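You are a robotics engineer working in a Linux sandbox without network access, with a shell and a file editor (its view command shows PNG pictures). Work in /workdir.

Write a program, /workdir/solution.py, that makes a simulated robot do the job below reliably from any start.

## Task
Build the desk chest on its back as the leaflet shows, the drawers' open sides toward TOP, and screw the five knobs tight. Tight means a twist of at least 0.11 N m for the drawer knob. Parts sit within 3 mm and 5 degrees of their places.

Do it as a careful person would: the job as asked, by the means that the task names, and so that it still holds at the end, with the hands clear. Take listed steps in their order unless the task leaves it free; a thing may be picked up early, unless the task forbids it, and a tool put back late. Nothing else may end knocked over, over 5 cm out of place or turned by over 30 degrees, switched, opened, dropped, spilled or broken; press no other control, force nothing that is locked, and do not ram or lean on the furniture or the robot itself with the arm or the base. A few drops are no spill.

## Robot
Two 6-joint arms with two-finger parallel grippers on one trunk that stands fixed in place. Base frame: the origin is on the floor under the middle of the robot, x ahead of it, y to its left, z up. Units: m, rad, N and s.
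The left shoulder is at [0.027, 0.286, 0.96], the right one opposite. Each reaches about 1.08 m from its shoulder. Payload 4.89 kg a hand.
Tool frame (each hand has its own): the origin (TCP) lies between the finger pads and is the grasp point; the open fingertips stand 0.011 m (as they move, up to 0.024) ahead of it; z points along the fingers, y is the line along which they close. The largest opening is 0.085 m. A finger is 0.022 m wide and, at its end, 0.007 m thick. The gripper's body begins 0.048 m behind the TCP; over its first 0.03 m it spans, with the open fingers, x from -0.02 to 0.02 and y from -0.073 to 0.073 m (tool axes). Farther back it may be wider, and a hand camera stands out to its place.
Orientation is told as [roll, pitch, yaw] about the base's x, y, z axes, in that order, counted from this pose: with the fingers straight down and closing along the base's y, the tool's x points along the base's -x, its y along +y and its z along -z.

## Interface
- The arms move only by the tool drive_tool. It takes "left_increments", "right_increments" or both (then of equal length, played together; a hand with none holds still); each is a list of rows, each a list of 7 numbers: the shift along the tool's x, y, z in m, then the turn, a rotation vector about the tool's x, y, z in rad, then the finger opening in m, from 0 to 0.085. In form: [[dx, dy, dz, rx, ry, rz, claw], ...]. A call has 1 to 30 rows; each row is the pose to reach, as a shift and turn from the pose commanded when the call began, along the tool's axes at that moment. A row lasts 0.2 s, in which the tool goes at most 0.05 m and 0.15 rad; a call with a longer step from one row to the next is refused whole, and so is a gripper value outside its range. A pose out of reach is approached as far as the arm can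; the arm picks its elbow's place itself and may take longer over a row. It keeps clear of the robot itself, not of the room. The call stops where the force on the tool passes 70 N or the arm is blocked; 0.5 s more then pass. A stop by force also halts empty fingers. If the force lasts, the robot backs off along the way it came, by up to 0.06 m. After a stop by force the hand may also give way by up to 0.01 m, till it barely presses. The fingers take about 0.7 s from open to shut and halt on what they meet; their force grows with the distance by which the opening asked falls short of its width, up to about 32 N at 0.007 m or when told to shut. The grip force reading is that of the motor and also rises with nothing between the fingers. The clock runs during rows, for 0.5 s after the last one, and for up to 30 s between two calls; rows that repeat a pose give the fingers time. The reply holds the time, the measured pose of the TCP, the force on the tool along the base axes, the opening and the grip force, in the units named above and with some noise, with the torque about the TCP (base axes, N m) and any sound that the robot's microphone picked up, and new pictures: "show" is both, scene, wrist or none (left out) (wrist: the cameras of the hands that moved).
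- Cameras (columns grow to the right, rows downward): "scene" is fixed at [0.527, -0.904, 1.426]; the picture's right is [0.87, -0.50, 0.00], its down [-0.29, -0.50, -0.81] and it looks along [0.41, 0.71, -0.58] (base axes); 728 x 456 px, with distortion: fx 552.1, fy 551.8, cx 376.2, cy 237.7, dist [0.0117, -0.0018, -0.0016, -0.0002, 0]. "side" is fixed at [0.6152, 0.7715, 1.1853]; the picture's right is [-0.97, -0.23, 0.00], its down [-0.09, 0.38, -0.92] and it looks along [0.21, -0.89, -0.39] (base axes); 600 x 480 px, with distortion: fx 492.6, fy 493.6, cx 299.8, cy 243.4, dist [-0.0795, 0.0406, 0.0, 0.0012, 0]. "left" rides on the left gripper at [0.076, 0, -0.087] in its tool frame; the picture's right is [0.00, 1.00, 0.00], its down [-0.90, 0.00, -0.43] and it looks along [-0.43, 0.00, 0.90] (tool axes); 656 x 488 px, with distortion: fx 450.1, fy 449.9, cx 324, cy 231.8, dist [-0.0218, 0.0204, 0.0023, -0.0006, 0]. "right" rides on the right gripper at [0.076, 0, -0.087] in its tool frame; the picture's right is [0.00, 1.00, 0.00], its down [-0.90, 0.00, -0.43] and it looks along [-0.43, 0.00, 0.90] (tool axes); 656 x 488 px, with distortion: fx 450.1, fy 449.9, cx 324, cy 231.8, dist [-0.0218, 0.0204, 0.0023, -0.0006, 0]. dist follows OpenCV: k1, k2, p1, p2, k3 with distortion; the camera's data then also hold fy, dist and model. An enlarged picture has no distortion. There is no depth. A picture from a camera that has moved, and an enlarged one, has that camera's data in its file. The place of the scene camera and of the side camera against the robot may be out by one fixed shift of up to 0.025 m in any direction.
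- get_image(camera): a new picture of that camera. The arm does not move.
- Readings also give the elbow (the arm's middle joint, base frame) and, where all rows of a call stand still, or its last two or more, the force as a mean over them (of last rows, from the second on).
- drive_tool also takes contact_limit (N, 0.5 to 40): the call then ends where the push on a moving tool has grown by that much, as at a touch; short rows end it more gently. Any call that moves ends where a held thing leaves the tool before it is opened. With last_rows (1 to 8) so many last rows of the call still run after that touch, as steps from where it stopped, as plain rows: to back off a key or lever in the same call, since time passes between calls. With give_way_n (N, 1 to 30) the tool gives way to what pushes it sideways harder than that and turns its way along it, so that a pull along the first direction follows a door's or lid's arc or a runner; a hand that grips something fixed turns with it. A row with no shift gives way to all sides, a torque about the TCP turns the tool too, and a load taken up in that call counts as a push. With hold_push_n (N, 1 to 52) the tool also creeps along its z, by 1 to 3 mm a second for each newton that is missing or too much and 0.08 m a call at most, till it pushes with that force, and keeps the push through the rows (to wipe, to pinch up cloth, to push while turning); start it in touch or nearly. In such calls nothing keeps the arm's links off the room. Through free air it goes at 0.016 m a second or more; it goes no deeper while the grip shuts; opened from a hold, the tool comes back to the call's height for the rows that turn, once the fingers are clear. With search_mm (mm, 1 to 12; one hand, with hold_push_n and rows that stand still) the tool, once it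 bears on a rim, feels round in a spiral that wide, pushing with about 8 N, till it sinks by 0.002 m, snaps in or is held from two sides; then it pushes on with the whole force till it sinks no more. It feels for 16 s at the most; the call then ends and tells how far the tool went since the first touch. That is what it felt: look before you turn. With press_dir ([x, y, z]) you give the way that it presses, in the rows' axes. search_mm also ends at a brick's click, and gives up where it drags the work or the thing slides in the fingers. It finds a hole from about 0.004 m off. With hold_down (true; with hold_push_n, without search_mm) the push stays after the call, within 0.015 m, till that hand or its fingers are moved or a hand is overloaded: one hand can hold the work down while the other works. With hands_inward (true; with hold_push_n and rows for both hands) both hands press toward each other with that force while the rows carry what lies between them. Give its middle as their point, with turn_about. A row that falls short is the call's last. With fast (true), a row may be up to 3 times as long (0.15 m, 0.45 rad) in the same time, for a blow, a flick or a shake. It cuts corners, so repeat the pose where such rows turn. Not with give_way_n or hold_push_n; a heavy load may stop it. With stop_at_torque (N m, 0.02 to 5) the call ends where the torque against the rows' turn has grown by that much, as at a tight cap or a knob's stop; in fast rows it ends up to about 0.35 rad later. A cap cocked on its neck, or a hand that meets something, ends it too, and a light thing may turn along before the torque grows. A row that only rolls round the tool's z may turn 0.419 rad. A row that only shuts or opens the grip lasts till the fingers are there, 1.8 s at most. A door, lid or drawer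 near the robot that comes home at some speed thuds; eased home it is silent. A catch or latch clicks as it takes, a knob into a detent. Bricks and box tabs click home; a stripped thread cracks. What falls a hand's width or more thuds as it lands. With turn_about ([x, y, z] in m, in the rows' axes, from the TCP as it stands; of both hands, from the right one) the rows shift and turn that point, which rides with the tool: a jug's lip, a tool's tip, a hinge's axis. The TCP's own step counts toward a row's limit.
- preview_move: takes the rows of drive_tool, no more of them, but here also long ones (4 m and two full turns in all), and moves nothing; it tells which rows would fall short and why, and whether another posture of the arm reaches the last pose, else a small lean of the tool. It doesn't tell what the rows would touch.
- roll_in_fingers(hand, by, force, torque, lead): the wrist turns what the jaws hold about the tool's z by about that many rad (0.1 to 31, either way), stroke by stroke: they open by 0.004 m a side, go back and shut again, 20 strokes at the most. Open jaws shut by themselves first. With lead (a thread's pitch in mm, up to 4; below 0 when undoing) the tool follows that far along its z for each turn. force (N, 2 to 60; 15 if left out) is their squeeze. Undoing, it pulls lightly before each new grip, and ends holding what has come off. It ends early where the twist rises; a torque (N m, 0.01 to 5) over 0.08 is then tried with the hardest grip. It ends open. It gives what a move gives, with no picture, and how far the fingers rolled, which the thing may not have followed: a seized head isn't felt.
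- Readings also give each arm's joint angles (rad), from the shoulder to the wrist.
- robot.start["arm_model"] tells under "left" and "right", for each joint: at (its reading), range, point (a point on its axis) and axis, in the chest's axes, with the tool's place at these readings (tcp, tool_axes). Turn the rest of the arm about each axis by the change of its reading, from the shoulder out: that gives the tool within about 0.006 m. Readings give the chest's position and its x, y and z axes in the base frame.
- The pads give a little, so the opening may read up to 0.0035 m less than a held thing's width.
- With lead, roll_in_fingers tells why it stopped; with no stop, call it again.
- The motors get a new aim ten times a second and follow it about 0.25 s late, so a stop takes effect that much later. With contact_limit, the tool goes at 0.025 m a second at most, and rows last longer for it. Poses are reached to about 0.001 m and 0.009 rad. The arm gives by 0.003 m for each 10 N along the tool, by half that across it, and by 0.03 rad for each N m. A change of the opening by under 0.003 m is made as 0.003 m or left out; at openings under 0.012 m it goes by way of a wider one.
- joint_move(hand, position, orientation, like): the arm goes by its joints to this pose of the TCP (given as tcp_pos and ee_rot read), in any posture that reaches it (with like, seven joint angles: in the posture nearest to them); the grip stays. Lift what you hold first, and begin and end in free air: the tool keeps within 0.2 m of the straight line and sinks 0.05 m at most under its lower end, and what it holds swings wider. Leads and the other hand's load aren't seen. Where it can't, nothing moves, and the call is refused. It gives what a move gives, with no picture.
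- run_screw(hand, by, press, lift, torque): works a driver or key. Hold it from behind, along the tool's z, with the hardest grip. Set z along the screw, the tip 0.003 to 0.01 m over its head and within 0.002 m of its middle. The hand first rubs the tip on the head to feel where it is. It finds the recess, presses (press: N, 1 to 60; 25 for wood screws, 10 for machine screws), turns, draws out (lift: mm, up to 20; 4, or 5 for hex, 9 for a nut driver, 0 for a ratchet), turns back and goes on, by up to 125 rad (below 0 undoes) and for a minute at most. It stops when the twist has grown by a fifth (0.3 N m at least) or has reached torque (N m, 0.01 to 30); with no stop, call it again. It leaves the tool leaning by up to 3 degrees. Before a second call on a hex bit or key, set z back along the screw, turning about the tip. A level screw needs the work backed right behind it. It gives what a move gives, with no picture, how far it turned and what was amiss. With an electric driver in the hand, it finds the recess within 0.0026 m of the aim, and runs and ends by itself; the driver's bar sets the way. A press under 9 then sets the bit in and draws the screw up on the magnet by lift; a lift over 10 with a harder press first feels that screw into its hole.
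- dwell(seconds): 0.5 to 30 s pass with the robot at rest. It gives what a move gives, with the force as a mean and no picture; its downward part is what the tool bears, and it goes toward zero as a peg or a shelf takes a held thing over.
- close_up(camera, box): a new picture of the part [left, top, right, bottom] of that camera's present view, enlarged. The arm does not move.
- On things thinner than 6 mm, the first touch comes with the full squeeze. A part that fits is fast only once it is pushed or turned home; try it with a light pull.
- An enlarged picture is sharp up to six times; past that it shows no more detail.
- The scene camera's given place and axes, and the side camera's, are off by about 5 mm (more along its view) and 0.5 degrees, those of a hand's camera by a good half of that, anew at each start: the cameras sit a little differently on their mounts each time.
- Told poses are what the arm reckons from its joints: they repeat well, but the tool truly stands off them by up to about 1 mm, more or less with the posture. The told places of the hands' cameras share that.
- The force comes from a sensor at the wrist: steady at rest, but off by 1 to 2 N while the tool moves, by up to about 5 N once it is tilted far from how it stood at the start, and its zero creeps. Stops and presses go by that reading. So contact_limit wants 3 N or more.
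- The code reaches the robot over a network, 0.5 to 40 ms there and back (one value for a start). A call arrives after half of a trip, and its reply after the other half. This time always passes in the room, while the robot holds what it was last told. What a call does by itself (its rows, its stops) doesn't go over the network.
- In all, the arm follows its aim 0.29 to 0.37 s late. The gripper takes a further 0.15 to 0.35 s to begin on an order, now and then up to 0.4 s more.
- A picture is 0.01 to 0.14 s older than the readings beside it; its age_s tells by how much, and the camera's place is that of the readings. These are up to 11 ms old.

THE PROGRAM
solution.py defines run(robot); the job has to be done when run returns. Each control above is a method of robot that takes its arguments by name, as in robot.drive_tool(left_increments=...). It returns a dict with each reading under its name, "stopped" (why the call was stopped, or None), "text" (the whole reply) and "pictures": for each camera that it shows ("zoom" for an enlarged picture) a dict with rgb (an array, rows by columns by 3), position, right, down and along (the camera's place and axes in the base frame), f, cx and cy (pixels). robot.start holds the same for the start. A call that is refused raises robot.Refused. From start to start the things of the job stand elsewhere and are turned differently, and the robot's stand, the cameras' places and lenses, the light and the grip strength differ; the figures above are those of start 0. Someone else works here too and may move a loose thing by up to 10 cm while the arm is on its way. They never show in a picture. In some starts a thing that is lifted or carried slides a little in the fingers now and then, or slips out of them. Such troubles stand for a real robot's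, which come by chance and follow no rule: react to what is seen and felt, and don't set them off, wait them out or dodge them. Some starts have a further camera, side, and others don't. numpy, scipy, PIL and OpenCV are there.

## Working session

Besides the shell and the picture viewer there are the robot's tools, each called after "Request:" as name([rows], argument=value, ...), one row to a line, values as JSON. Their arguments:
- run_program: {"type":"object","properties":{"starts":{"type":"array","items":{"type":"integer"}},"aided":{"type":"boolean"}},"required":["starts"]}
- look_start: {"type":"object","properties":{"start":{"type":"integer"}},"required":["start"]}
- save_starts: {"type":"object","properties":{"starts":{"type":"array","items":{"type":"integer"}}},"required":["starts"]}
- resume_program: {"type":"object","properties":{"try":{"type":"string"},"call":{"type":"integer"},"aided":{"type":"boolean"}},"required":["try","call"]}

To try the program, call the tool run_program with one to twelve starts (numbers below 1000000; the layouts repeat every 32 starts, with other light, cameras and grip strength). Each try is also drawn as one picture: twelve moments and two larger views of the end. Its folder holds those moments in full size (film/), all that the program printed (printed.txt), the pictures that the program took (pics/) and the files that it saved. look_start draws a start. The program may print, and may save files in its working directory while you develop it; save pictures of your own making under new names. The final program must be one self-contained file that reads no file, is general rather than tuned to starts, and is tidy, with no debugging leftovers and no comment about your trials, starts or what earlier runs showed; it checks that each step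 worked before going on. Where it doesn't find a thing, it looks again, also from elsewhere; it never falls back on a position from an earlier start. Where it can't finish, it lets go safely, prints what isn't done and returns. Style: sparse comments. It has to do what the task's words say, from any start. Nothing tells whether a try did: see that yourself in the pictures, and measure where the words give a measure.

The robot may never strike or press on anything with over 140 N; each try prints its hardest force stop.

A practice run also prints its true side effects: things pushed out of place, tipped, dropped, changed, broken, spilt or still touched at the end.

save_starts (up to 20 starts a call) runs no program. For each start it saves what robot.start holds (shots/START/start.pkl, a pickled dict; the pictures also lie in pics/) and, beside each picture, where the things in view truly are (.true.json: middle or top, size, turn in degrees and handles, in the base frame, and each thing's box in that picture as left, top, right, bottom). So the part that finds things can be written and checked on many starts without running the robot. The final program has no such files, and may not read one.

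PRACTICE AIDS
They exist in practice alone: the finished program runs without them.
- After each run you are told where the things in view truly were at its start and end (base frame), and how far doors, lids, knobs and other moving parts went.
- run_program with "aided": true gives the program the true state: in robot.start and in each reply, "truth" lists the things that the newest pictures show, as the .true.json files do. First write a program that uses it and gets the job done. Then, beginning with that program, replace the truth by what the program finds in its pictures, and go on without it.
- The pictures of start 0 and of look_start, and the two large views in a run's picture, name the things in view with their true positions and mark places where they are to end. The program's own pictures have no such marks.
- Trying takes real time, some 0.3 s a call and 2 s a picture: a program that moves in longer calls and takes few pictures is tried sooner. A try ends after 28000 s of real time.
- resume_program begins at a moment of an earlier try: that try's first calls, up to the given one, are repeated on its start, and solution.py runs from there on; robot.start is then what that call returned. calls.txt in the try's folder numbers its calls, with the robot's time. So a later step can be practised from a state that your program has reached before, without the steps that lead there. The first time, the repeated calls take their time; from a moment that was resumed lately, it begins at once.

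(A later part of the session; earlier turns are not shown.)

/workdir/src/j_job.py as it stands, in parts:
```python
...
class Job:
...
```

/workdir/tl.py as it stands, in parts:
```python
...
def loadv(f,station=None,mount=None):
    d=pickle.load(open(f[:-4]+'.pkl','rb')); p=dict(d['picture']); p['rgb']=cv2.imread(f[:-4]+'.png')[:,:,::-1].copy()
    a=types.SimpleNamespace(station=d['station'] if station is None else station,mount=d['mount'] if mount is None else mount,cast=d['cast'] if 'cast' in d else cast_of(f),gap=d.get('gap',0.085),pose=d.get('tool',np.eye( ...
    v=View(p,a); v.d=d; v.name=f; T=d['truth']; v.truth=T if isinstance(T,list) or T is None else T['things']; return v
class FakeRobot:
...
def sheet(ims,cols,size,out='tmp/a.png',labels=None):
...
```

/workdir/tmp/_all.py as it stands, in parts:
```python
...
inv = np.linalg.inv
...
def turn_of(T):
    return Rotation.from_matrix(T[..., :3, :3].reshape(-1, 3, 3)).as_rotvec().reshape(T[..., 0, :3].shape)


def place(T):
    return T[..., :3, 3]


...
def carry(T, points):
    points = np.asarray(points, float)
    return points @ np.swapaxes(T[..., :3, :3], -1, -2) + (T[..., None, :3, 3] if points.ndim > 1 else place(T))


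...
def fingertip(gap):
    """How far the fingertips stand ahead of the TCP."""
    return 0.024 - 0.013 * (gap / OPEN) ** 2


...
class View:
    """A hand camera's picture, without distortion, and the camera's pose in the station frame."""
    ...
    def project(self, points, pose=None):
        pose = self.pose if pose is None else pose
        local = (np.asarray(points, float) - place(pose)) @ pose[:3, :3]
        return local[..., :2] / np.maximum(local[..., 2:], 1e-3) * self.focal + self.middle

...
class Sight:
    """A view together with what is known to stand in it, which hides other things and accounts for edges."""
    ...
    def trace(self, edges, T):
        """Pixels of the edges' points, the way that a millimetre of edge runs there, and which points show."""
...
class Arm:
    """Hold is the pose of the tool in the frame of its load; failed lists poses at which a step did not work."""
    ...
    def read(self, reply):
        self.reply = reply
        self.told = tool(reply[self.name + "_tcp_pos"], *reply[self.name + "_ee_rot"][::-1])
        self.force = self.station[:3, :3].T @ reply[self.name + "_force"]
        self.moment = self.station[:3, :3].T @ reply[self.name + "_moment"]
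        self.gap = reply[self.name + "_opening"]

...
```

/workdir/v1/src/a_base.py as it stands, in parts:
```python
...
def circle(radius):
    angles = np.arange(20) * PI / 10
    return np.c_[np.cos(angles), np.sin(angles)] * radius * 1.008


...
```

```bash
cd /workdir && awk '/ADVANCE call 105/,/search 050/' runs/028_start1/log.txt | cut -c1-210 | head -64
```

```text
ADVANCE call 105 open 18
    106 l t178 8 T[-0.0971  0.3205  0.2583][ 0.   -0.23  0.  ] e [-0.2  0.5  0.1  2.2 -1.1  1.7] F [ 0.3 -1.1  0.3] M [0.18 0.06 0.06] g 0.0851 m0.207 
    108 l t181 12 T[-0.026   0.3776  0.2763][-0.01 -0.03 -1.  ] e [ 0.1 -0.2  0.4 -1.4 -4.4 -0.7] F [ 0.2 -0.   0.6] M [-0.01  0.03  0.01] g 0.0851 m0.096 
 check 039_study_l floor ok s0.71 vis0.45 d[-0.3 -0.3  0.6][-14   5  -4] truth[1 0 1] y-90.0 t0
PLAN floor T[0.0113 0.3197 0.0471][-0.01 -0.01  1.57]  2.52 l w12 tip[20  0 26] tilt0.79 -> floor
    110 l t185 11 T[0.0105 0.3924 0.1242][-0.61 -0.63 -1.49] e [ 0.   0.1 -0.2 -0.4 -0.5  1.1] F [-0.7  2.8 -0.1] M [-0.34 -0.09  0.05] g 0.0317 m0.123 
 last look d[-0.  -0.1  0. ][-2  0 -2]
    112 l t186 1 T[0.0105 0.3924 0.1244][-0.61 -0.63 -1.49] e [ 0.2  0.1  0.  -0.4 -0.5 -1.1] F [-0.7  2.5 -0. ] M [-0.3  -0.09  0.07] g 0.0317 m0.123 
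    113 l t189 10 T[0.0109 0.3563 0.0889][-0.61 -0.63 -1.49] e [ 0.2 -0.5 -0.3 -0.4  0.2 -1.8] F [-0.1  2.7 -0.3] M [-0.34 -0.01 -0.  ] g 0.0317 m0.128 
    114 l t190 1 T[0.0108 0.3563 0.0889][-0.61 -0.63 -1.49] e [ 0.1 -0.4 -0.3 -0.4  0.1 -1.8] F [-0.2  2.3  0.2] M [-0.3  -0.01 -0.04] g 0.0121 m0.129 
 regard 41 first s0.14 d[ 6.6 -0.   1. ][  0 222   0]  truth[0 0 1] y-90.0 t1
    116 l t192 4 T[0.0109 0.356  0.1071][-0.61 -0.63 -1.49] e [ 0.1 -0.7 -0.1  1.6  0.1 -1.8] F [ 0.6  2.5 -2.3] M [-0.3   0.06 -0.09] g 0.0121 m0.127 
    117 l t198 21 T[0.0575 0.036  0.2046][-0.62 -0.61 -1.49] e [-0.  -0.3  0.2 -3.   1.9 -4.8] F [ 0.4  2.7 -1.9] M [-0.29  0.05 -0.05] g 0.0121 m0.011 
 regard 42  s0.23 d[ 3.1 -0.  -3.6][  0 220   0]  truth[ 0  3 -1] y-90.0 t0
    119 l t199 1 T[0.0575 0.0362 0.1835][-0.62 -0.61 -1.49] e [ 0.  -0.1  0.1 -3.   1.9 -4.8] F [-0.2  2.1 -1.7] M [-0.21 -0.03  0.01] g 0.0121 m0.014 
    120 l t200 4 T[0.0575 0.0362 0.1834][-0.62 -0.61 -1.49] e [-0.  -0.1 -0.  -3.   1.9 -4.7] F [-0.1  2.  -1.8] M [-0.2  -0.03 -0.01] g 0.0121 m0.014 
    121 l t202 6 T[0.0579 0.036  0.1782][-0.62 -0.62 -1.49] e [ 0.4 -0.3  0.8 -3.  -0.9 -3.9] F [ 1.5  2.2 -1. ] M [-0.19 -0.13 -0.09] g 0.0121 m0.015 
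    122 l t204 5 T[0.0579 0.0364 0.1766][-0.61 -0.61 -1.49] e [ 0.4  0.1  1.2  2.  -3.1 -5.8] F [1.8 2.1 1.8] M [-0.11 -0.2   0.03] g 0.0121 m0.015 
    123 l t206 5 T[0.0577 0.037  0.1728][-0.61 -0.61 -1.49] e [ 0.2  0.7  0.4  2.  -4.5 -5.4] F [2.  2.1 1.5] M [-0.07 -0.22 -0.02] g 0.0121 m0.016 
    124 l t207 4 T[0.0574 0.0362 0.1841][-0.62 -0.61 -1.48] e [-0.1 -0.1 -0.3 -1.   1.2 -1. ] F [ 0.2  2.3 -2.9] M [-0.41  0.01 -0.07] g 0.0121 m0.015 
 enter failed
 regard 43  s0.17 d[ 5.3  0.  -3. ][  0 231   0]  truth[ 0  4 -1] y-90.0 t3
    126 l t208 1 T[0.0586 0.0363 0.1836][-0.62 -0.61 -1.48] e [-0.4 -0.   0.2 -3.   2.6 -3.5] F [-0.1  2.5 -1.4] M [-0.45  0.11 -0.19] g 0.0121 m0.013 
    127 l t210 4 T[0.0582 0.0363 0.1838][-0.61 -0.62 -1.48] e [-0.8 -0.   0.4 -1.  -0.9  2.1] F [ 0.   2.4 -0.8] M [-0.52  0.13 -0.21] g 0.0121 m0.015 
    128 l t212 6 T[0.0589 0.0367 0.1784][-0.62 -0.62 -1.48] e [-0.1  0.4  1.  -6.  -0.9  1.1] F [-0.5  3.   1.3] M [-0.63  0.07 -0.14] g 0.0121 m0.015 
    129 l t214 5 T[0.0587 0.0366 0.1768][-0.62 -0.62 -1.48] e [-0.3  0.3  1.4 -6.  -0.9  1.1] F [-0.4  2.8  1. ] M [-0.64  0.05 -0.12] g 0.0121 m0.016 
    130 l t215 5 T[0.0585 0.0368 0.1729][-0.62 -0.62 -1.48] e [-0.5  0.5  0.5 -6.  -2.3  0.5] F [0.  3.1 0.5] M [-0.7   0.03 -0.12] g 0.0121 m0.017 
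    131 l t217 4 T[0.0594 0.0363 0.1838][-0.61 -0.61 -1.48] e [ 0.4 -0.  -0.6  2.   1.2  4. ] F [-0.6  2.3 -2.8] M [-0.33 -0.05  0.02] g 0.0121 m0.013 
 enter failed
    132 l t218 1 T[0.0559 0.0361 0.1831][-0.62 -0.61 -1.48] e [-0.1 -0.2 -0.3  1.   4.   3.1] F [ 0.3  1.8 -2.8] M [-0.29  0.02 -0.05] g 0.0121 m0.016 
    133 l t220 4 T[0.0559 0.0361 0.1832][-0.62 -0.61 -1.48] e [-0.1 -0.2 -0.2  1.   4.   3.2] F [ 0.3  1.9 -2.5] M [-0.26  0.01 -0.05] g 0.0121 m0.016 
    134 l t222 6 T[0.0555 0.0363 0.1797][-0.61 -0.61 -1.48] e [-0.5 -0.   2.3  6.   1.9  4.3] F [-0.2  2.1  2.5] M [-0.16 -0.05 -0.  ] g 0.0121 m0.017 
    135 l t223 5 T[0.0554 0.0363 0.1796][-0.61 -0.61 -1.48] e [-0.6 -0.   4.2  2.   0.5  3.7] F [-0.2  2.2  6. ] M [-0.23 -0.03  0.01] g 0.0121 m0.018 
    136 l t225 5 T[0.0553 0.0363 0.1795][-0.61 -0.62 -1.48] e [-0.7 -0.   7.1 -3.  -0.9  3.1] F [-0.5  2.  10.8] M [-0.36  0.02  0.01] g 0.0121 m0.019 
    137 l t227 4 T[0.0554 0.0363 0.1841][-0.61 -0.62 -1.48] e [-0.6 -0.  -0.3 -1.   0.5  3.7] F [ 0.   2.5 -3. ] M [-0.38 -0.01 -0.02] g 0.0121 m0.017 
 enter failed
    138 l t228 1 T[0.0572 0.038  0.1834][-0.61 -0.62 -1.48] e [-0.3  0.2 -0.  -1.   0.5  3.7] F [ 0.4  3.1 -2.6] M [-0.4   0.02 -0.06] g 0.0121 m0.016 
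    139 l t229 4 T[0.0572 0.038  0.1834][-0.61 -0.62 -1.48] e [-0.3  0.2 -0.1 -1.   0.5  3.7] F [ 0.4  3.1 -2.5] M [-0.36  0.03 -0.07] g 0.0121 m0.016 
    140 l t231 7 T[0.0576 0.038  0.178 ][-0.61 -0.62 -1.48] e [ 0.1  0.2  0.6  1.  -2.4  4.5] F [1.6 2.2 0.8] M [-0.3  -0.04 -0.02] g 0.0121 m0.017 
    141 l t233 4 T[0.0578 0.038  0.1775][-0.61 -0.62 -1.48] e [ 0.3  0.2  2.1 -1.  -3.8  3.9] F [1.6 2.  3.4] M [-0.16 -0.02 -0.11] g 0.0121 m0.017 
    142 l t234 5 T[0.0582 0.0376 0.1728][-0.62 -0.63 -1.48] e [  0.7  -0.2   0.4 -12.   -2.3   1.5] F [1.  2.8 0.6] M [-0.55 -0.09 -0.08] g 0.0121 m0.018 
    143 l t236 3 T[0.0572 0.0377 0.1837][-0.61 -0.62 -1.48] e [-0.3 -0.1 -0.7 -1.  -0.2  4.4] F [-0.2  2.4 -1.9] M [-0.25 -0.02 -0.02] g 0.0121 m0.017 
 enter failed
    144 l t237 1 T[0.0574 0.0345 0.1839][-0.61 -0.62 -1.48] e [-0.1 -0.3  0.5 -1.  -0.2  2.4] F [ 0.   2.8 -2. ] M [-0.31  0.   -0.04] g 0.0121 m0.015 
    145 l t238 4 T[0.0574 0.0345 0.1835][-0.61 -0.62 -1.48] e [-0.1 -0.3  0.1 -1.  -0.2  4.4] F [-0.1  2.8 -1.9] M [-0.29 -0.01 -0.03] g 0.0121 m0.015 
    146 l t240 6 T[0.0578 0.0349 0.1782][-0.61 -0.61 -1.49] e [ 0.3  0.1  0.8  6.  -4.5 -2.4] F [2.3 2.1 0.6] M [-0.07 -0.11 -0.21] g 0.0121 m0.015 
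    147 l t242 4 T[0.0574 0.0349 0.1752][-0.61 -0.62 -1.48] e [-0.1  0.1 -0.2 -1.  -2.4  1.5] F [ 1.2  3.3 -2.1] M [-0.34 -0.04 -0.12] g 0.0121 m0.016 
    148 l t245 18 T[0.0583 0.037  0.129 ][-0.61 -0.62 -1.48] e [ 0.8  2.2 39.6 -1.  -2.3 -0.5] F [ 1.2  5.4 -1.2] M [-0.14 -0.06 -0.02] g 0.0121 m0.021 in row 13 (left hand): the force on the tool changed by as
    149 l t246 1 T[0.0584 0.0366 0.1294][-0.61 -0.61 -1.48] e [ 0.9  1.8 -0.6  2.  -0.9  0.1] F [ 1.7  6.6 -1.6] M [-0.1  -0.09 -0.11] g 0.0121 m0.020 
    150 l t247 9 T[0.0582 0.0392 0.1247][-0.61 -0.62 -1.48] e [-0.2  2.6 35.3 -3.  -3.8 -1.1] F [ 0.3  4.6 -2. ] M [ 0.02 -0.   -0.05] g 0.0121 m0.022 in row 5 (left hand): the force on the tool changed by as m
    151 l t248 1 T[0.0589 0.0394 0.1268][-0.62 -0.62 -1.48] e [ 0.5  2.8  1.1 -6.  -2.3 -3.5] F [-0.9  1.9 -3.7] M [-0.   -0.03 -0.11] g 0.0121 m0.021 
    152 l t250 8 T[0.0603 0.047  0.112 ][-0.63 -0.63 -1.48] e [  2.    7.6  22.6 -17.   -0.9  -3.9] F [-1.   3.5 -3.5] M [ 0.05  0.03 -0.14] g 0.0121 m0.024 in row 7 (left hand): the force on the tool changed b
    153 l t251 1 T[0.0602 0.0474 0.1141][-0.63 -0.63 -1.48] e [  1.9   8.    1.1 -19.   -0.9  -4.9] F [-1.5  2.3 -4.5] M [-0.11  0.06 -0.12] g 0.0121 m0.024 
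    154 l t255 16 T[0.0613 0.0498 0.1906][-0.63 -0.64 -1.48] e [  2.9  10.3   1.2 -26.   -7.1  -0.4] F [ 0.4  2.5 -5.6] M [-0.26 -0.13 -0.06] g 0.0121 m0.018 
TROUBLE the floor jams
    156 l t263 1 T[-0.0325  0.5278  0.1102][-0.02 -0.79  0.01] e [-0.1 -0.2  0.2  1.4  0.   2.4] F [ 1.6 -2.6  0.1] M [0.33 0.21 0.27] g 0.0220 m0.321 
    157 l t264 3 T[-0.0678  0.529   0.1446][-0.02 -0.79  0.01] e [ 0.  -0.1 -0.6  1.5 -2.   1.4] F [ 2.  -2.7 -0.6] M [0.36 0.2  0.27] g 0.0220 m0.357 
    157 l t264 29 T[-0.0678  0.529   0.1446][-0.02 -0.79  0.01] e [-31.5   9.   35.2 -24.4  -4.4  -2.5] F [ 2.  -2.7 -0.6] M [0.36 0.2  0.27] g 0.0220 m0.357 
    158 l t267 12 T[-0.0379  0.5266  0.2978][-0.    0.17  0.  ] e [-0.1  0.   0.5 -1.7 -5.1 -2.2] F [-0.2  0.7  0.1] M [-0.11 -0.05  0.02] g 0.0851 m0.060 
    160 l t270 9 T[-0.1184  0.6005  0.2602][-0.06 -0.22 -0.54] e [-0.5 -0.2  0.2  0.1 -1.1 -1.5] F [ 0.9 -0.2 -0.2] M [0.06 0.15 0.02] g 0.0851 m0.237 
    162 l t272 8 T[-0.0275  0.5868  0.2915][ 0.04  0.07 -1.1 ] e [-0.3 -0.7 -0.4 -0.9  0.7 -1.4] F [ 0.9  0.1 -0.1] M [-0.01  0.13  0.02] g 0.0851 m0.088 
    164 l t276 13 T[-0.1499  0.5263  0.2522][ 0.   -0.28  0.01] e [-0.1  0.2 -0.3  0.2 -0.1  1.5] F [ 1.3 -0.8  0.1] M [0.16 0.2  0.05] g 0.0851 m0.300 
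    166 l t278 8 T[-0.0647  0.4839  0.2883][-0.    0.03  0.55] e [ 0.3 -0.1  0.2  1.3  3.  -1.6] F [ 0.3  0.1 -0.3] M [-0.02  0.04  0.01] g 0.0851 m0.126 
    168 l t281 8 T[-0.0597  0.4     0.2599][ 0.12 -0.21  1.1 ] e [ 0.3  0.6 -0.1  1.3 -3.7  1. ] F [ 0.7 -0.3  0.2] M [0.08 0.1  0.03] g 0.0851 m0.151 
```

```bash
cd /workdir && ls v1/src; cat v1/src/d_*.py | head -220
```

```text
a_base.py
b_station.py
c_loose.py
d_carcass.py
dev.py
e_drawers.py
f_knobs.py
g_job.py
x1.py
x2.py
x3.py
x4.py
x5.py


# ---------------------------------------------------------------- the carcass

RIM = 0.095  # top of the finished carcass
Kind = namedtuple("Kind", "length width height yaw rack_top guide grip offsets")
Part = namedtuple("Part", "name kind rack place")
SIDE = Kind(0.165, 0.014, 0.090, 0, 0.094, 0.005, -0.005, (0, -0.02, -0.04))
BOARD = Kind(0.245, 0.012, 0.085, PI / 2, 0.089, 0.085, -0.022, (0, 0.025, -0.025, 0.05, -0.05, 0.07, -0.07, 0.09, -0.09))
DIVIDER = Kind(0.056, 0.010, 0.085, 0, 0.089, 0.085, -0.008, (0,))
FOOT = Kind(0.020, 0.028, 0.085, 0, 0.089, 0.085, -0.001, (0,))
PARTS = [
    Part("right side", SIDE, (-0.1095, 0.365), (0, -0.1235)),
    Part("left side", SIDE, (-0.1095, 0.420), (0, 0.1235)),
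    Part("floor", BOARD, (0.011, 0.320), (0.0575, 0)),
    Part("top", BOARD, (0.061, 0.320), (-0.0685, 0)),
    Part("shelf", BOARD, (0.111, 0.320), (-0.0055, 0)),
    Part("right divider", DIVIDER, (-0.064, 0.206), (-0.037, -0.0405)),
    Part("left divider", DIVIDER, (-0.064, 0.258), (-0.037, 0.0405)),
    Part("lower divider", DIVIDER, (-0.064, 0.310), (0.026, 0)),
    Part("right foot", FOOT, (-0.159, 0.225), (0.0865, -0.1235)),
    Part("left foot", FOOT, (-0.159, 0.295), (0.0865, 0.1235)),
]
NUDGES = np.array([(0, 0), (1.5, 0), (-1.5, 0), (0, 1.5), (0, -1.5), (1.5, 1.5), (-1.5, -1.5), (1.5, -1.5), (-1.5, 1.5),
                   (3, 0), (-3, 0), (0, 3), (0, -3)]) / 1000
Grip = namedtuple("Grip", "cost arm hold lean")  # hold: the tool's pose in the frame of the thing


def racked(part):
    return upright((*part.rack, part.kind.rack_top), part.kind.yaw)


def seated(part):
    return upright((*part.place, RIM), part.kind.yaw)


def part_box(part, T):
    kind = part.kind
    return Box(shifted(T, z=-kind.height / 2), np.array([kind.length, kind.width, kind.height]) / 2)


def leaning(T, lean):
    """The tool's pose on a part in the rack that is tipped toward the robot, to be within reach."""
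    return shifted(turned(T, (0, -lean, 0), T[:3, 3]), x=-0.04 * lean)


def way_out(part, T, lean):
    """Out of the slot and up; a board first comes nearer, where the rack is empty by then."""
    pull = min(0.06, part.rack[0] + 0.015) if part.kind is BOARD else 0
    return [shifted(T, -0.005 * lean, 0, 0.018), shifted(T, -pull, 0, 0.025), shifted(T, -pull, 0, CRUISE - T[2, 3])]


def aligned(hold, planned):
    """The hold once the pads have centred and squared what is between them."""
    square = upright((0, 0, 0), tool_angles(planned)[0])
    hold = inv(square) @ hold
    return square @ tool((hold[0, 3], 0, hold[2, 3]), 0, tool_angles(hold)[1])


def close_on(arm, T, opening, width, above=0.035):
    """Comes down onto a thing with open fingers and grips it."""
    if norm(arm.pose[:2, 3] - T[:2, 3]) > 0.02 or arm.claw != opening:
        arm.travel(shifted(T, z=above), claw=opening)
    else:
        arm.move(shifted(T, z=min(above, arm.goal[2, 3] - T[2, 3])))
    if arm.move(T, step=0.005, contact_limit=10):
        arm.move(shifted(T, z=above))
        raise Trouble("the fingers met something on their way down")
    taken = arm.pose
    arm.grip(0)
    if not -0.004 < arm.gap - width < 0.003:
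        arm.grip(opening)
        arm.move(shifted(T, z=above))
        raise Trouble("the fingers did not close on the thing")
    return taken


def enter(arm, seat, guide, lever):
    """Brings the load into the mouth of its guides; tells whether it went in."""
    arm.settle(shifted(seat, z=guide + 0.004), lever)
    arm.rest()
    force, moment = arm.force, arm.moment
    for depth in (0.002, 0.004, 0.007):
        target = shifted(seat, z=max(guide - depth, -0.001))
        arm.move(target, step=0.002, hold=3)
        twist = abs((arm.moment - moment) @ seat[:3, 1])
        if twist > 0.25 or arm.force[2] - force[2] > 12:
            break
        if arm.pose[2, 3] - seat[2, 3] < guide - 0.003 and twist < 0.2:
            return True
    arm.move(shifted(seat, z=guide + 0.005), step=0.004)
    return False


def slide(arm, seat, press):
    """Pushes the load down its guides, yielding to them sideways. Gives the height left."""
    for limit in (10, 14, 18):
        drift = arm.pose[:3, 3] - arm.goal[:3, 3]
        seat = shifted(seat, *drift[:2] * (abs(drift[:2]) > 0.0007))
        arm.move(shifted(seat, z=-press), step=0.005, contact_limit=limit)
        left = arm.pose[2, 3] - seat[2, 3]
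        if left < 0.0015:
            break
        arm.move(shifted(seat, z=left + 0.001))
    return left


class Carcass:
    def __init__(self, bench):
        self.bench = bench

    def grips(self, part):
        """The ways to take the part from the rack and the ways to put it in, best first."""
        kind, takes, puts = part.kind, [], []
        boxes = self.bench.boxes(part)
        for arm, flip, pitch, offset in itertools.product(self.bench.arms, (0, PI), np.arange(-8, 11) / 10, kind.offsets):
            hold = tool((offset, 0, kind.grip + max(0, abs(pitch) - 0.6) * 0.018), flip, pitch)
            cost = pitch ** 2 + 2 * max(0, -pitch - 0.6, pitch - 0.8) + 150 * offset ** 2

            def spare(*poses):
                if arm.reaches(*poses) and arm.room(poses[0], kind.width + 0.02, boxes) > 0.001:
                    return min(arm.posture(T)[0] for T in poses)

            put, take = seated(part) @ hold, racked(part) @ hold
            reach = spare(put, shifted(put, z=CRUISE - put[2, 3]))
            if reach:
                puts.append(Grip(cost + 0.004 / reach, arm, hold, 0))
            for lean in (0, 0.05, 0.1, 0.13, 0.16, 0.19, 0.22) if kind is BOARD else (0,):
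                reach = spare(leaning(take, lean), *way_out(part, leaning(take, lean), lean))
                if reach:
                    takes.append(Grip(cost + 0.004 / reach + 20 * lean, arm, hold, lean))
                    break
        return takes, puts

    def plan(self, part):
        """One grip to take and one to put; if they differ, the part changes hands on its way."""
        takes, puts = self.grips(part)
        middle = self.meeting(part)
        pairs = sorted(itertools.product(takes, puts), key=lambda pair: pair[0].cost + pair[1].cost
                       + 2 * (pair[0].arm is not pair[1].arm))
        for take, put in pairs:
            if take.arm is put.arm:
                if take.hold is put.hold:
                    return take, put
            elif part.kind is BOARD and abs(take.hold[0, 3] - put.hold[0, 3]) > 0.07:
                hands = [hand_spheres(0.035) for _ in range(2)]
                for hand, grip in zip(hands, (take, put)):
                    hand[:, :3] = carry(grip.hold, hand[:, :3])
                gaps = norm(hands[0][:, None, :3] - hands[1][:, :3], axis=-1) - hands[0][:, None, 3] - hands[1][:, 3]
                if gaps.min() > 0.04 and all(grip.arm.reaches(middle @ grip.hold) and grip.hold[0, 2] * grip.arm.side < -0.3
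                                             for grip in (take, put)):
                    return take, put
        raise Trouble(f"the {part.name} is out of reach")

    def meeting(self, part):
        between = np.mean([arm.base for arm in self.bench.arms], 0)
        return upright((between[0] + 0.68, between[1], CRUISE + 0.01), part.kind.yaw)

    def fit(self, part):
        take, put = self.plan(part)
        kind, arm = part.kind, take.arm
        opening = kind.width + 0.02
        self.bench.clear_for(arm)
        start = leaning(racked(part) @ take.hold, take.lean)
        hold = aligned(take.hold @ inv(start) @ close_on(arm, start, opening, kind.width), take.hold)
        first, *rest = way_out(part, start, take.lean)
        if arm.move(first, step=0.005, contact_limit=35):
            raise Trouble(f"the {part.name} sticks in the rack")
        arm.move(*rest)
        if put.arm is not arm:
            arm.travel(self.meeting(part) @ hold)
            arm.settle(arm.goal, 0.12)
            held = arm.pose @ inv(hold)
            hold = aligned(inv(held) @ close_on(put.arm, held @ put.hold, opening, kind.width), put.hold)
            arm.grip(opening)
            arm.move(shifted(arm.goal, z=0.04))
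            arm = put.arm
            self.bench.clear_for(arm)
        seat = seated(part) @ hold
        arm.travel(shifted(seat, z=kind.guide + 0.015))
        self.bench.over(part, arm, hold)
        for x, y in NUDGES:
            if enter(arm, shifted(seat, x, y), kind.guide, kind.length / 2):
                break
        else:
            raise Trouble(f"the {part.name} does not go in")
        left = slide(arm, shifted(seat, x, y), 0.004)
        arm.move(shifted(arm.goal, z=0.002))
        arm.grip(opening)
        arm.move(shifted(arm.goal, z=0.04))
        self.bench.parts[part] = seated(part)
        self.bench.done(part, arm, (x, y), left)
```

```bash
cd /workdir && cat > tmp/h1.py <<'E'
exec(open('/workdir/tl.py').read())
ims=[];labels=[]
run=sys.argv[1]
for n in sys.argv[2:]:
    f=glob.glob(f'/workdir/runs/{run}/{int(n):03d}_*.png')[0]; v=loadv(f); st=v.d['state']
    b=Job(FakeRobot(1)).bench; k=0 if f[-5]=='l' else 1
    im=v.rgb[:,:,::-1].clip(0,255).astype(np.uint8).copy()
    if st['loads'][k]:
        i,hold,w=st['loads'][k]; sh=b.things[i].shape
        sg=Sight(v,[]); px,_,ok=sg.trace(sh.edges,v.d['tool']@inv(hold))
        for p in px[ok]: cv2.circle(im,tuple(p.round().astype(int).tolist()),2,(255,255,0),-1)
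        cs,_=cv2.findContours(v.fingers,cv2.RETR_LIST,cv2.CHAIN_APPROX_NONE); cv2.drawContours(im,cs,-1,(0,0,255),1)
    ims.append(im); labels.append(os.path.basename(f))
sheet(ims,3,(480,357),labels=labels)
E
python3 tmp/h1.py 028_start1 27 28 34 41 42 43; grep -n -i "floor" runs/023_start1/log.txt | head; grep -n -A14 "floor" runs/023_start1/log.txt | cut -c1-170 | head -40
```

```text
65:PART floor
72:OVER floor left hold [0.0247 0.     0.0038] [0.  0.8 0. ] truth-belief [0.5 0.4 1. ] yaw -90.0 tilt 0
82:DONE floor left [0. 0.] left -0.2 [ 1.   0.4 -0.1] yaw -90.0 tilt 0
65:PART floor
66-  85 l t129 20 [0.0102 0.3447 0.1273] [1.58 0.8  0.  ] e [-0.8 -0.3 -0.3 -0.4  0.3  5.9] F [ 0.3  2.6 -0.5] M [-0.36  0.02 -0.05] g 0.0317 m0.123  
67-  86 l t131 7 [0.0104 0.3447 0.0928] [1.58 0.8  0.  ] e [-0.6 -0.3  0.2 -0.4  0.3  5.9] F [ 0.   2.5 -0.9] M [-0.41 -0.02 -0.01] g 0.0317 m0.126  
68-  87 l t132 1 [0.0104 0.3448 0.0927] [1.58 0.8  0.  ] e [-0.7 -0.1  0.2 -0.4  0.3  3.9] F [ 0.   2.7 -0.4] M [-0.36  0.01 -0.12] g 0.0121 m0.126  
69-  88 l t134 4 [0.0104 0.3442 0.1105] [1.58 0.8  0.  ] e [-0.6 -0.8 -0.1  1.6  0.3  5.9] F [ 0.5  2.5 -3.2] M [-0.42  0.04 -0.09] g 0.0121 m0.125  
70-  89 l t135 4 [-0.0151  0.3447  0.2   ] [1.58 0.8  0.  ] e [-0.1 -0.3  0.   1.6  1.7  4.5] F [-0.2  2.5 -2.5] M [-0.33 -0.03 -0.03] g 0.0121 m0.134  
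71-  90 l t138 10 [0.0577 0.0246 0.1987] [ 1.57  0.8  -0.  ] e [ 0.2 -0.2 -0.1  1.  -1.1  2.4] F [-0.2  2.6 -2.4] M [-0.34 -0.01 -0.01] g 0.0121 m0.010  
72:OVER floor left hold [0.0247 0.     0.0038] [0.  0.8 0. ] truth-belief [0.5 0.4 1. ] yaw -90.0 tilt 0
73-  92 l t139 1 [0.0577 0.0245 0.1882] [ 1.57  0.8  -0.  ] e [ 0.2 -0.2  0.4  1.  -1.1  2.4] F [ 0.2  2.9 -1.4] M [-0.27 -0.   -0.03] g 0.0121 m0.011  
74-  93 l t141 4 [0.0576 0.0244 0.1877] [ 1.57  0.8  -0.  ] e [ 0.1 -0.4 -0.1  1.  -1.   2.3] F [-0.1  3.  -1.4] M [-0.28 -0.01  0.01] g 0.0121 m0.011  
75-  94 l t143 6 [0.0575 0.0245 0.1819] [ 1.57  0.8  -0.  ] e [ 0.  -0.2  0.1  1.  -1.1  2.4] F [-0.2  2.1 -1.4] M [-0.2  -0.04  0.02] g 0.0121 m0.012  
76-  95 l t144 4 [0.0578 0.0242 0.1794] [ 1.57  0.8  -0.  ] e [ 0.3 -0.5 -0.4  1.  -2.5  1.8] F [ 0.8  3.3 -1.7] M [-0.32 -0.02 -0.06] g 0.0121 m0.012  
77-  96 l t148 18 [0.0581 0.025  0.0986] [ 1.57  0.8  -0.  ] e [ 0.6  0.2  3.8 -2.  -3.2  2.5] F [3.8 0.5 5.3] M [-0.28  0.12 -0.07] g 0.0121 m0.019  
78-  97 l t149 1 [0.0581 0.0249 0.0986] [ 1.57  0.8  -0.  ] e [ 0.6  0.1  1.8 -2.  -3.1  2.5] F [1.6 4.1 3. ] M [-0.28  0.09 -0.22] g 0.0121 m0.019  
79-  98 l t152 1 [0.0581 0.0249 0.0986] [ 1.57  0.8  -0.  ] e [ 0.6  0.1  1.8 -2.  -3.1  2.5] F [ 0.8  2.3 -0.3] M [-0.31  0.09 -0.11] g 0.0323 m0.019  
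80-  99 l t153 2 [0.0574 0.0248 0.1365] [ 1.57  0.8  -0.  ] e [-0.2  0.1 -0.3 -2.  -3.1  2.5] F [ 0.   2.7 -1. ] M [-0.42  0.01 -0.04] g 0.0323 m0.018  
81-  100 l t158 25 [-0.0462  0.0174  0.2779] [-0.16 -0.23  0.  ] e [ 0.2  0.1 -0.1  0.5 -1.3  3.5] F [ 1.  -0.4 -0.3] M [0.09 0.16 0.03] g 0.0323 m0.029  
82:DONE floor left [0. 0.] left -0.2 [ 1.   0.4 -0.1] yaw -90.0 tilt 0
83-PART top
84-  102 l t163 16 [0.0608 0.3197 0.1237] [1.57 0.2  0.  ] e [-0.2 -0.3 -0.3 -0.4  0.9 -4. ] F [0.7 0.4 0.8] M [-0.03  0.11 -0.01] g 0.0323 m0.051  
85-  103 l t165 7 [0.061  0.32   0.0893] [1.57 0.2  0.  ] e [-0.  -0.   0.3  1.6  0.9 -4. ] F [0.9 0.5 0.4] M [-0.08  0.13 -0.01] g 0.0323 m0.056  
86-  104 l t166 1 [0.061  0.32   0.0893] [1.57 0.2  0.  ] e [-0.  -0.   0.3  1.6  0.9 -2.1] F [0.8 0.6 0.7] M [-0.09  0.11  0.02] g 0.0121 m0.056  
87-  105 l t168 4 [0.0613 0.3198 0.1068] [1.57 0.2  0.  ] e [ 0.3 -0.2 -0.2  1.6  0.9 -4. ] F [ 0.6  0.2 -1.9] M [-0.02  0.08 -0.03] g 0.0121 m0.053  
88-  106 l t170 5 [0.001  0.3198 0.2002] [1.57 0.2  0.  ] e [-0.  -0.2  0.2  1.6  0.9 -4. ] F [ 0.9  1.1 -2.3] M [-0.18  0.13 -0.03] g 0.0121 m0.090  
89-  107 l t172 10 [-0.0681 -0.0011  0.1945] [1.57 0.2  0.  ] e [ 0.4 -1.1 -0.7  0.   0.9 -4. ] F [ 0.6  0.8 -1.5] M [-0.13  0.1  -0.  ] g 0.0121 m0.037  
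90-OVER top left hold [-0.      0.      0.0003] [0.  0.2 0. ] truth-belief [0.5 0.4 0.5] yaw -90.0 tilt 0
91-  109 l t173 1 [-0.0683 -0.0002  0.1846] [1.58 0.2  0.  ] e [ 0.2 -0.2  0.4 -0.   0.9  5. ] F [ 1.2  0.9 -1.3] M [-0.15  0.18 -0.01] g 0.0121 m0.041  
92-  110 l t175 4 [-0.0683 -0.0002  0.1844] [1.58 0.2  0.  ] e [ 0.2 -0.2  0.1 -0.   0.9  5. ] F [ 1.   1.  -1.3] M [-0.14  0.14 -0.  ] g 0.0121 m0.041  
93-  111 l t177 7 [-0.068  -0.0005  0.1786] [1.58 0.2  0.  ] e [ 0.5 -0.5  0.4 -0.   0.9  5. ] F [ 0.5  0.6 -0.8] M [-0.09  0.07 -0.  ] g 0.0121 m0.042  
94-  112 l t179 5 [-0.0678 -0.0005  0.1767] [ 1.57  0.19 -0.  ] e [ 0.7 -0.5  0.5  4.  -1.1  3.4] F [ 0.9 -0.   0.4] M [ 0.08  0.05 -0.06] g 0.0121 m0.042  
95-  113 l t180 5 [-0.0677 -0.0003  0.1739] [ 1.57  0.2  -0.  ] e [ 0.8 -0.3  0.7 -0.  -1.1  3.4] F [ 1.2  0.9 -1.2] M [-0.15  0.09 -0.05] g 0.0121 m0.043  
96-  114 l t184 17 [-0.0672 -0.0004  0.0948] [ 1.57  0.2  -0.  ] e [ 0.5 -0.3  3.6 -1.  -1.1  3.4] F [-0.2  1.7  5.1] M [-0.1   0.15 -0.01] g 0.0121 m0.058  
```

View /workdir/tmp/a.png

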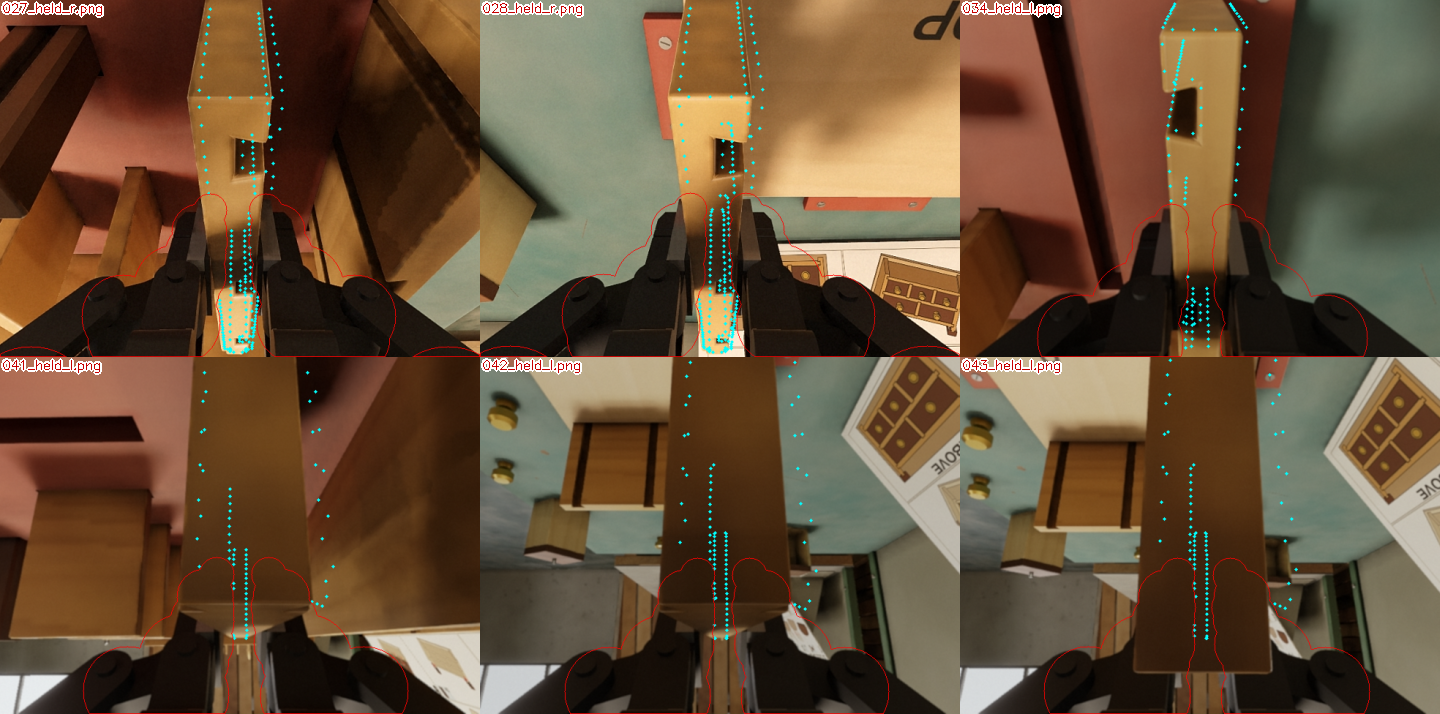

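```bash
cd /workdir && cat > tmp/h2.py <<'E'
exec(open('/workdir/tl.py').read())
ims=[];labels=[]
for f in sys.argv[1:]:
    f=glob.glob('/workdir/runs/'+f+'*.png')[0]
    v=loadv(f); m=v.d['mount']; T=v.d['tool']; g=v.d['gap']
    print(f[-28:],'mount',(place(m)*1000).round(1),(turn_of(m)*1000).round(1),'cx',v.middle, 'cam in tool',(place(inv(T)@v.pose)*1000).round(1))
    im=(255*(v.rgb[:,:,::-1].clip(0,255)/255)**0.55).astype(np.uint8).copy()
    tip=fingertip(g)
    for s in (-1,1):
        P=carry(T,[(0.011,s*g/2,tip),(0.011,s*g/2,tip-0.0375),(-0.011,s*g/2,tip-0.0375),(-0.011,s*g/2,tip),(0.011,s*g/2,tip),(0.011,s*(g/2+0.007),tip)])
        cv2.polylines(im,[(v.project(P)*16).round().astype(np.int32)],False,(255,255,0),1,cv2.LINE_AA,4)
    ims.append(im[230:]); labels.append(os.path.basename(f))
sheet(ims,2,(656,258),labels=labels)
E
python3 tmp/h2.py 028_start1/025 028_start1/029 028_start1/034 028_start1/027 028_start1/033 028_start1/026
```

```text
s/028_start1/025_study_l.png mount [-1.2 -1.5  5.2] [-0.1  0.1 -0.8] cx [324.  231.8] cam in tool [ 76.4  -1.9 -80.7]
ns/028_start1/029_home_r.png mount [0.3 0.9 2.4] [-3.4  2.6 -1.7] cx [324.  231.8] cam in tool [ 75.1  -0.8 -85.8]
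ns/028_start1/034_held_l.png mount [-1.2 -1.5  5.2] [-0.1  0.1 -0.8] cx [324.  231.8] cam in tool [ 76.7  -1.  -80.9]
ns/028_start1/027_held_r.png mount [0.3 0.9 2.4] [-3.4  2.6 -1.7] cx [324.  231.8] cam in tool [ 75.5  -0.6 -86. ]
ns/028_start1/033_take_l.png mount [-1.2 -1.5  5.2] [-0.1  0.1 -0.8] cx [324.  231.8] cam in tool [ 76.2  -1.  -81. ]
ns/028_start1/026_take_r.png mount [0.3 0.9 2.4] [-3.4  2.6 -1.7] cx [324.  231.8] cam in tool [ 75.4  -0.6 -86.2]
```

View /workdir/tmp/a.png

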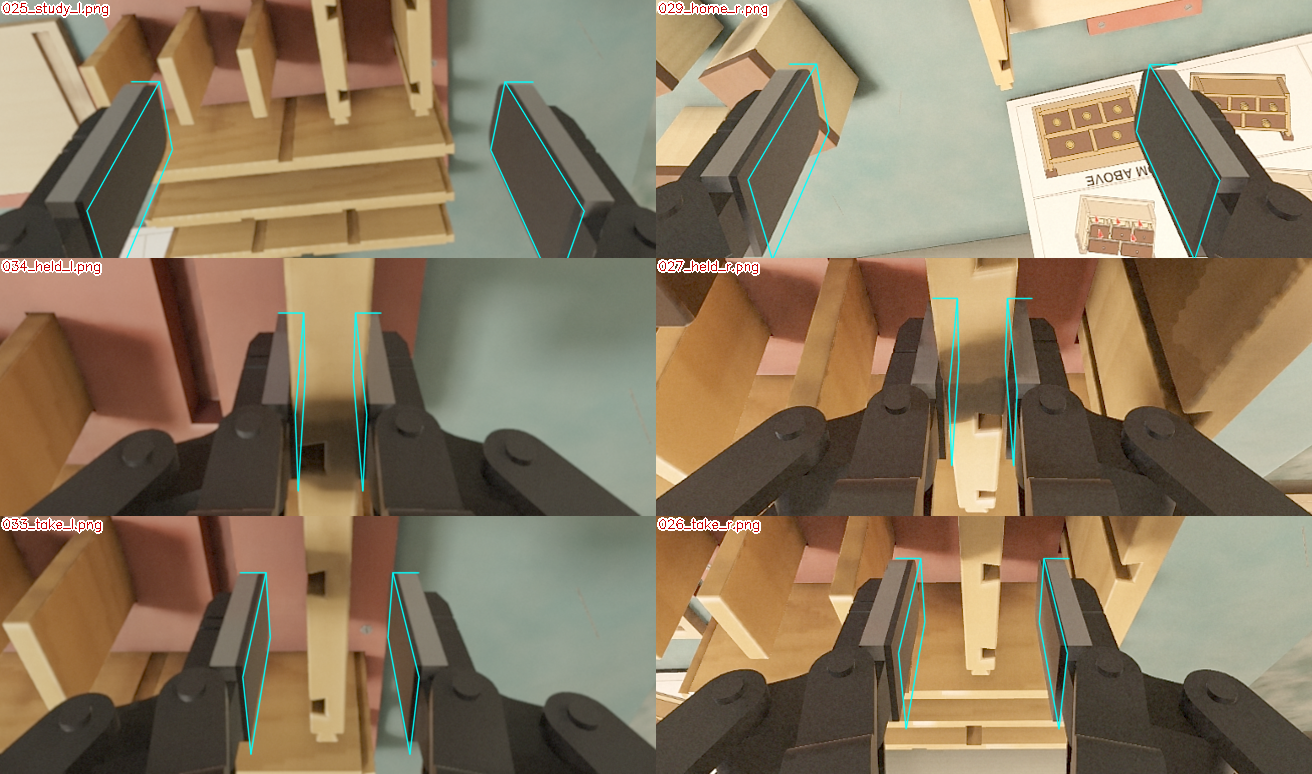

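```bash
cd /workdir && cat > tmp/m1.py <<'E'
exec(open('/workdir/tmp/p2.py').read().split("if __name__")[0])
ims=[]
for run in ['023_start1','023_start2','023_start9']:
  for side in 'lr':
    fs=sorted(glob.glob(f'/workdir/runs/{run}/*_cal_{side}.png'))[1:9]
    vs=[loadv(f) for f in fs]
    m=np.mean([np.log(v.rgb+10) for v in vs],0); im=(255*((np.exp(m)-10).clip(0,255)/255)**0.55).astype(np.uint8)[:,:,::-1]
    ims.append(im[270:]); print(run,side,vs[0].focal,vs[0].middle, vs[0].d['picture'].keys() if run=='023_start1' else '')
sheet(ims,2,(656,218))
for n in (0,1,2,9):
    r=FakeRobot(n); a=Arm(r,'left'); v=View(r.start['pictures']['left'],a); print((inv(a.told)@v.told)[:3].round(4).tolist())
E
python3 tmp/m1.py
```

```text
023_start1 l [450.1 449.9] [324.  231.8] dict_keys(['position', 'right', 'down', 'along', 'f', 'cx', 'cy', 'fy', 'dist', 'model', 'age_s'])
023_start1 r [450.1 449.9] [324.  231.8] dict_keys(['position', 'right', 'down', 'along', 'f', 'cx', 'cy', 'fy', 'dist', 'model', 'age_s'])
023_start2 l [450.1 449.9] [324.  231.8] 
023_start2 r [450.1 449.9] [324.  231.8] 
023_start9 l [450.1 449.9] [324.  231.8] 
023_start9 r [450.1 449.9] [324.  231.8] 
[[-0.0006, -0.9031, -0.4294, 0.0762], [1.0, 0.0002, -0.0018, -0.0003], [0.0018, -0.4294, 0.9031, -0.0866]]
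[[-0.0011, -0.9029, -0.4299, 0.0775], [1.0, -0.0004, -0.0018, -0.0002], [0.0015, -0.4299, 0.9029, -0.0863]]
[[-0.0026, -0.9025, -0.4307, 0.077], [1.0, -0.0028, -0.0002, 0.0007], [-0.0011, -0.4307, 0.9025, -0.0862]]
[[0.0012, -0.9027, -0.4302, 0.0764], [1.0, 0.0009, 0.0009, -0.0003], [-0.0005, -0.4302, 0.9027, -0.0862]]
```

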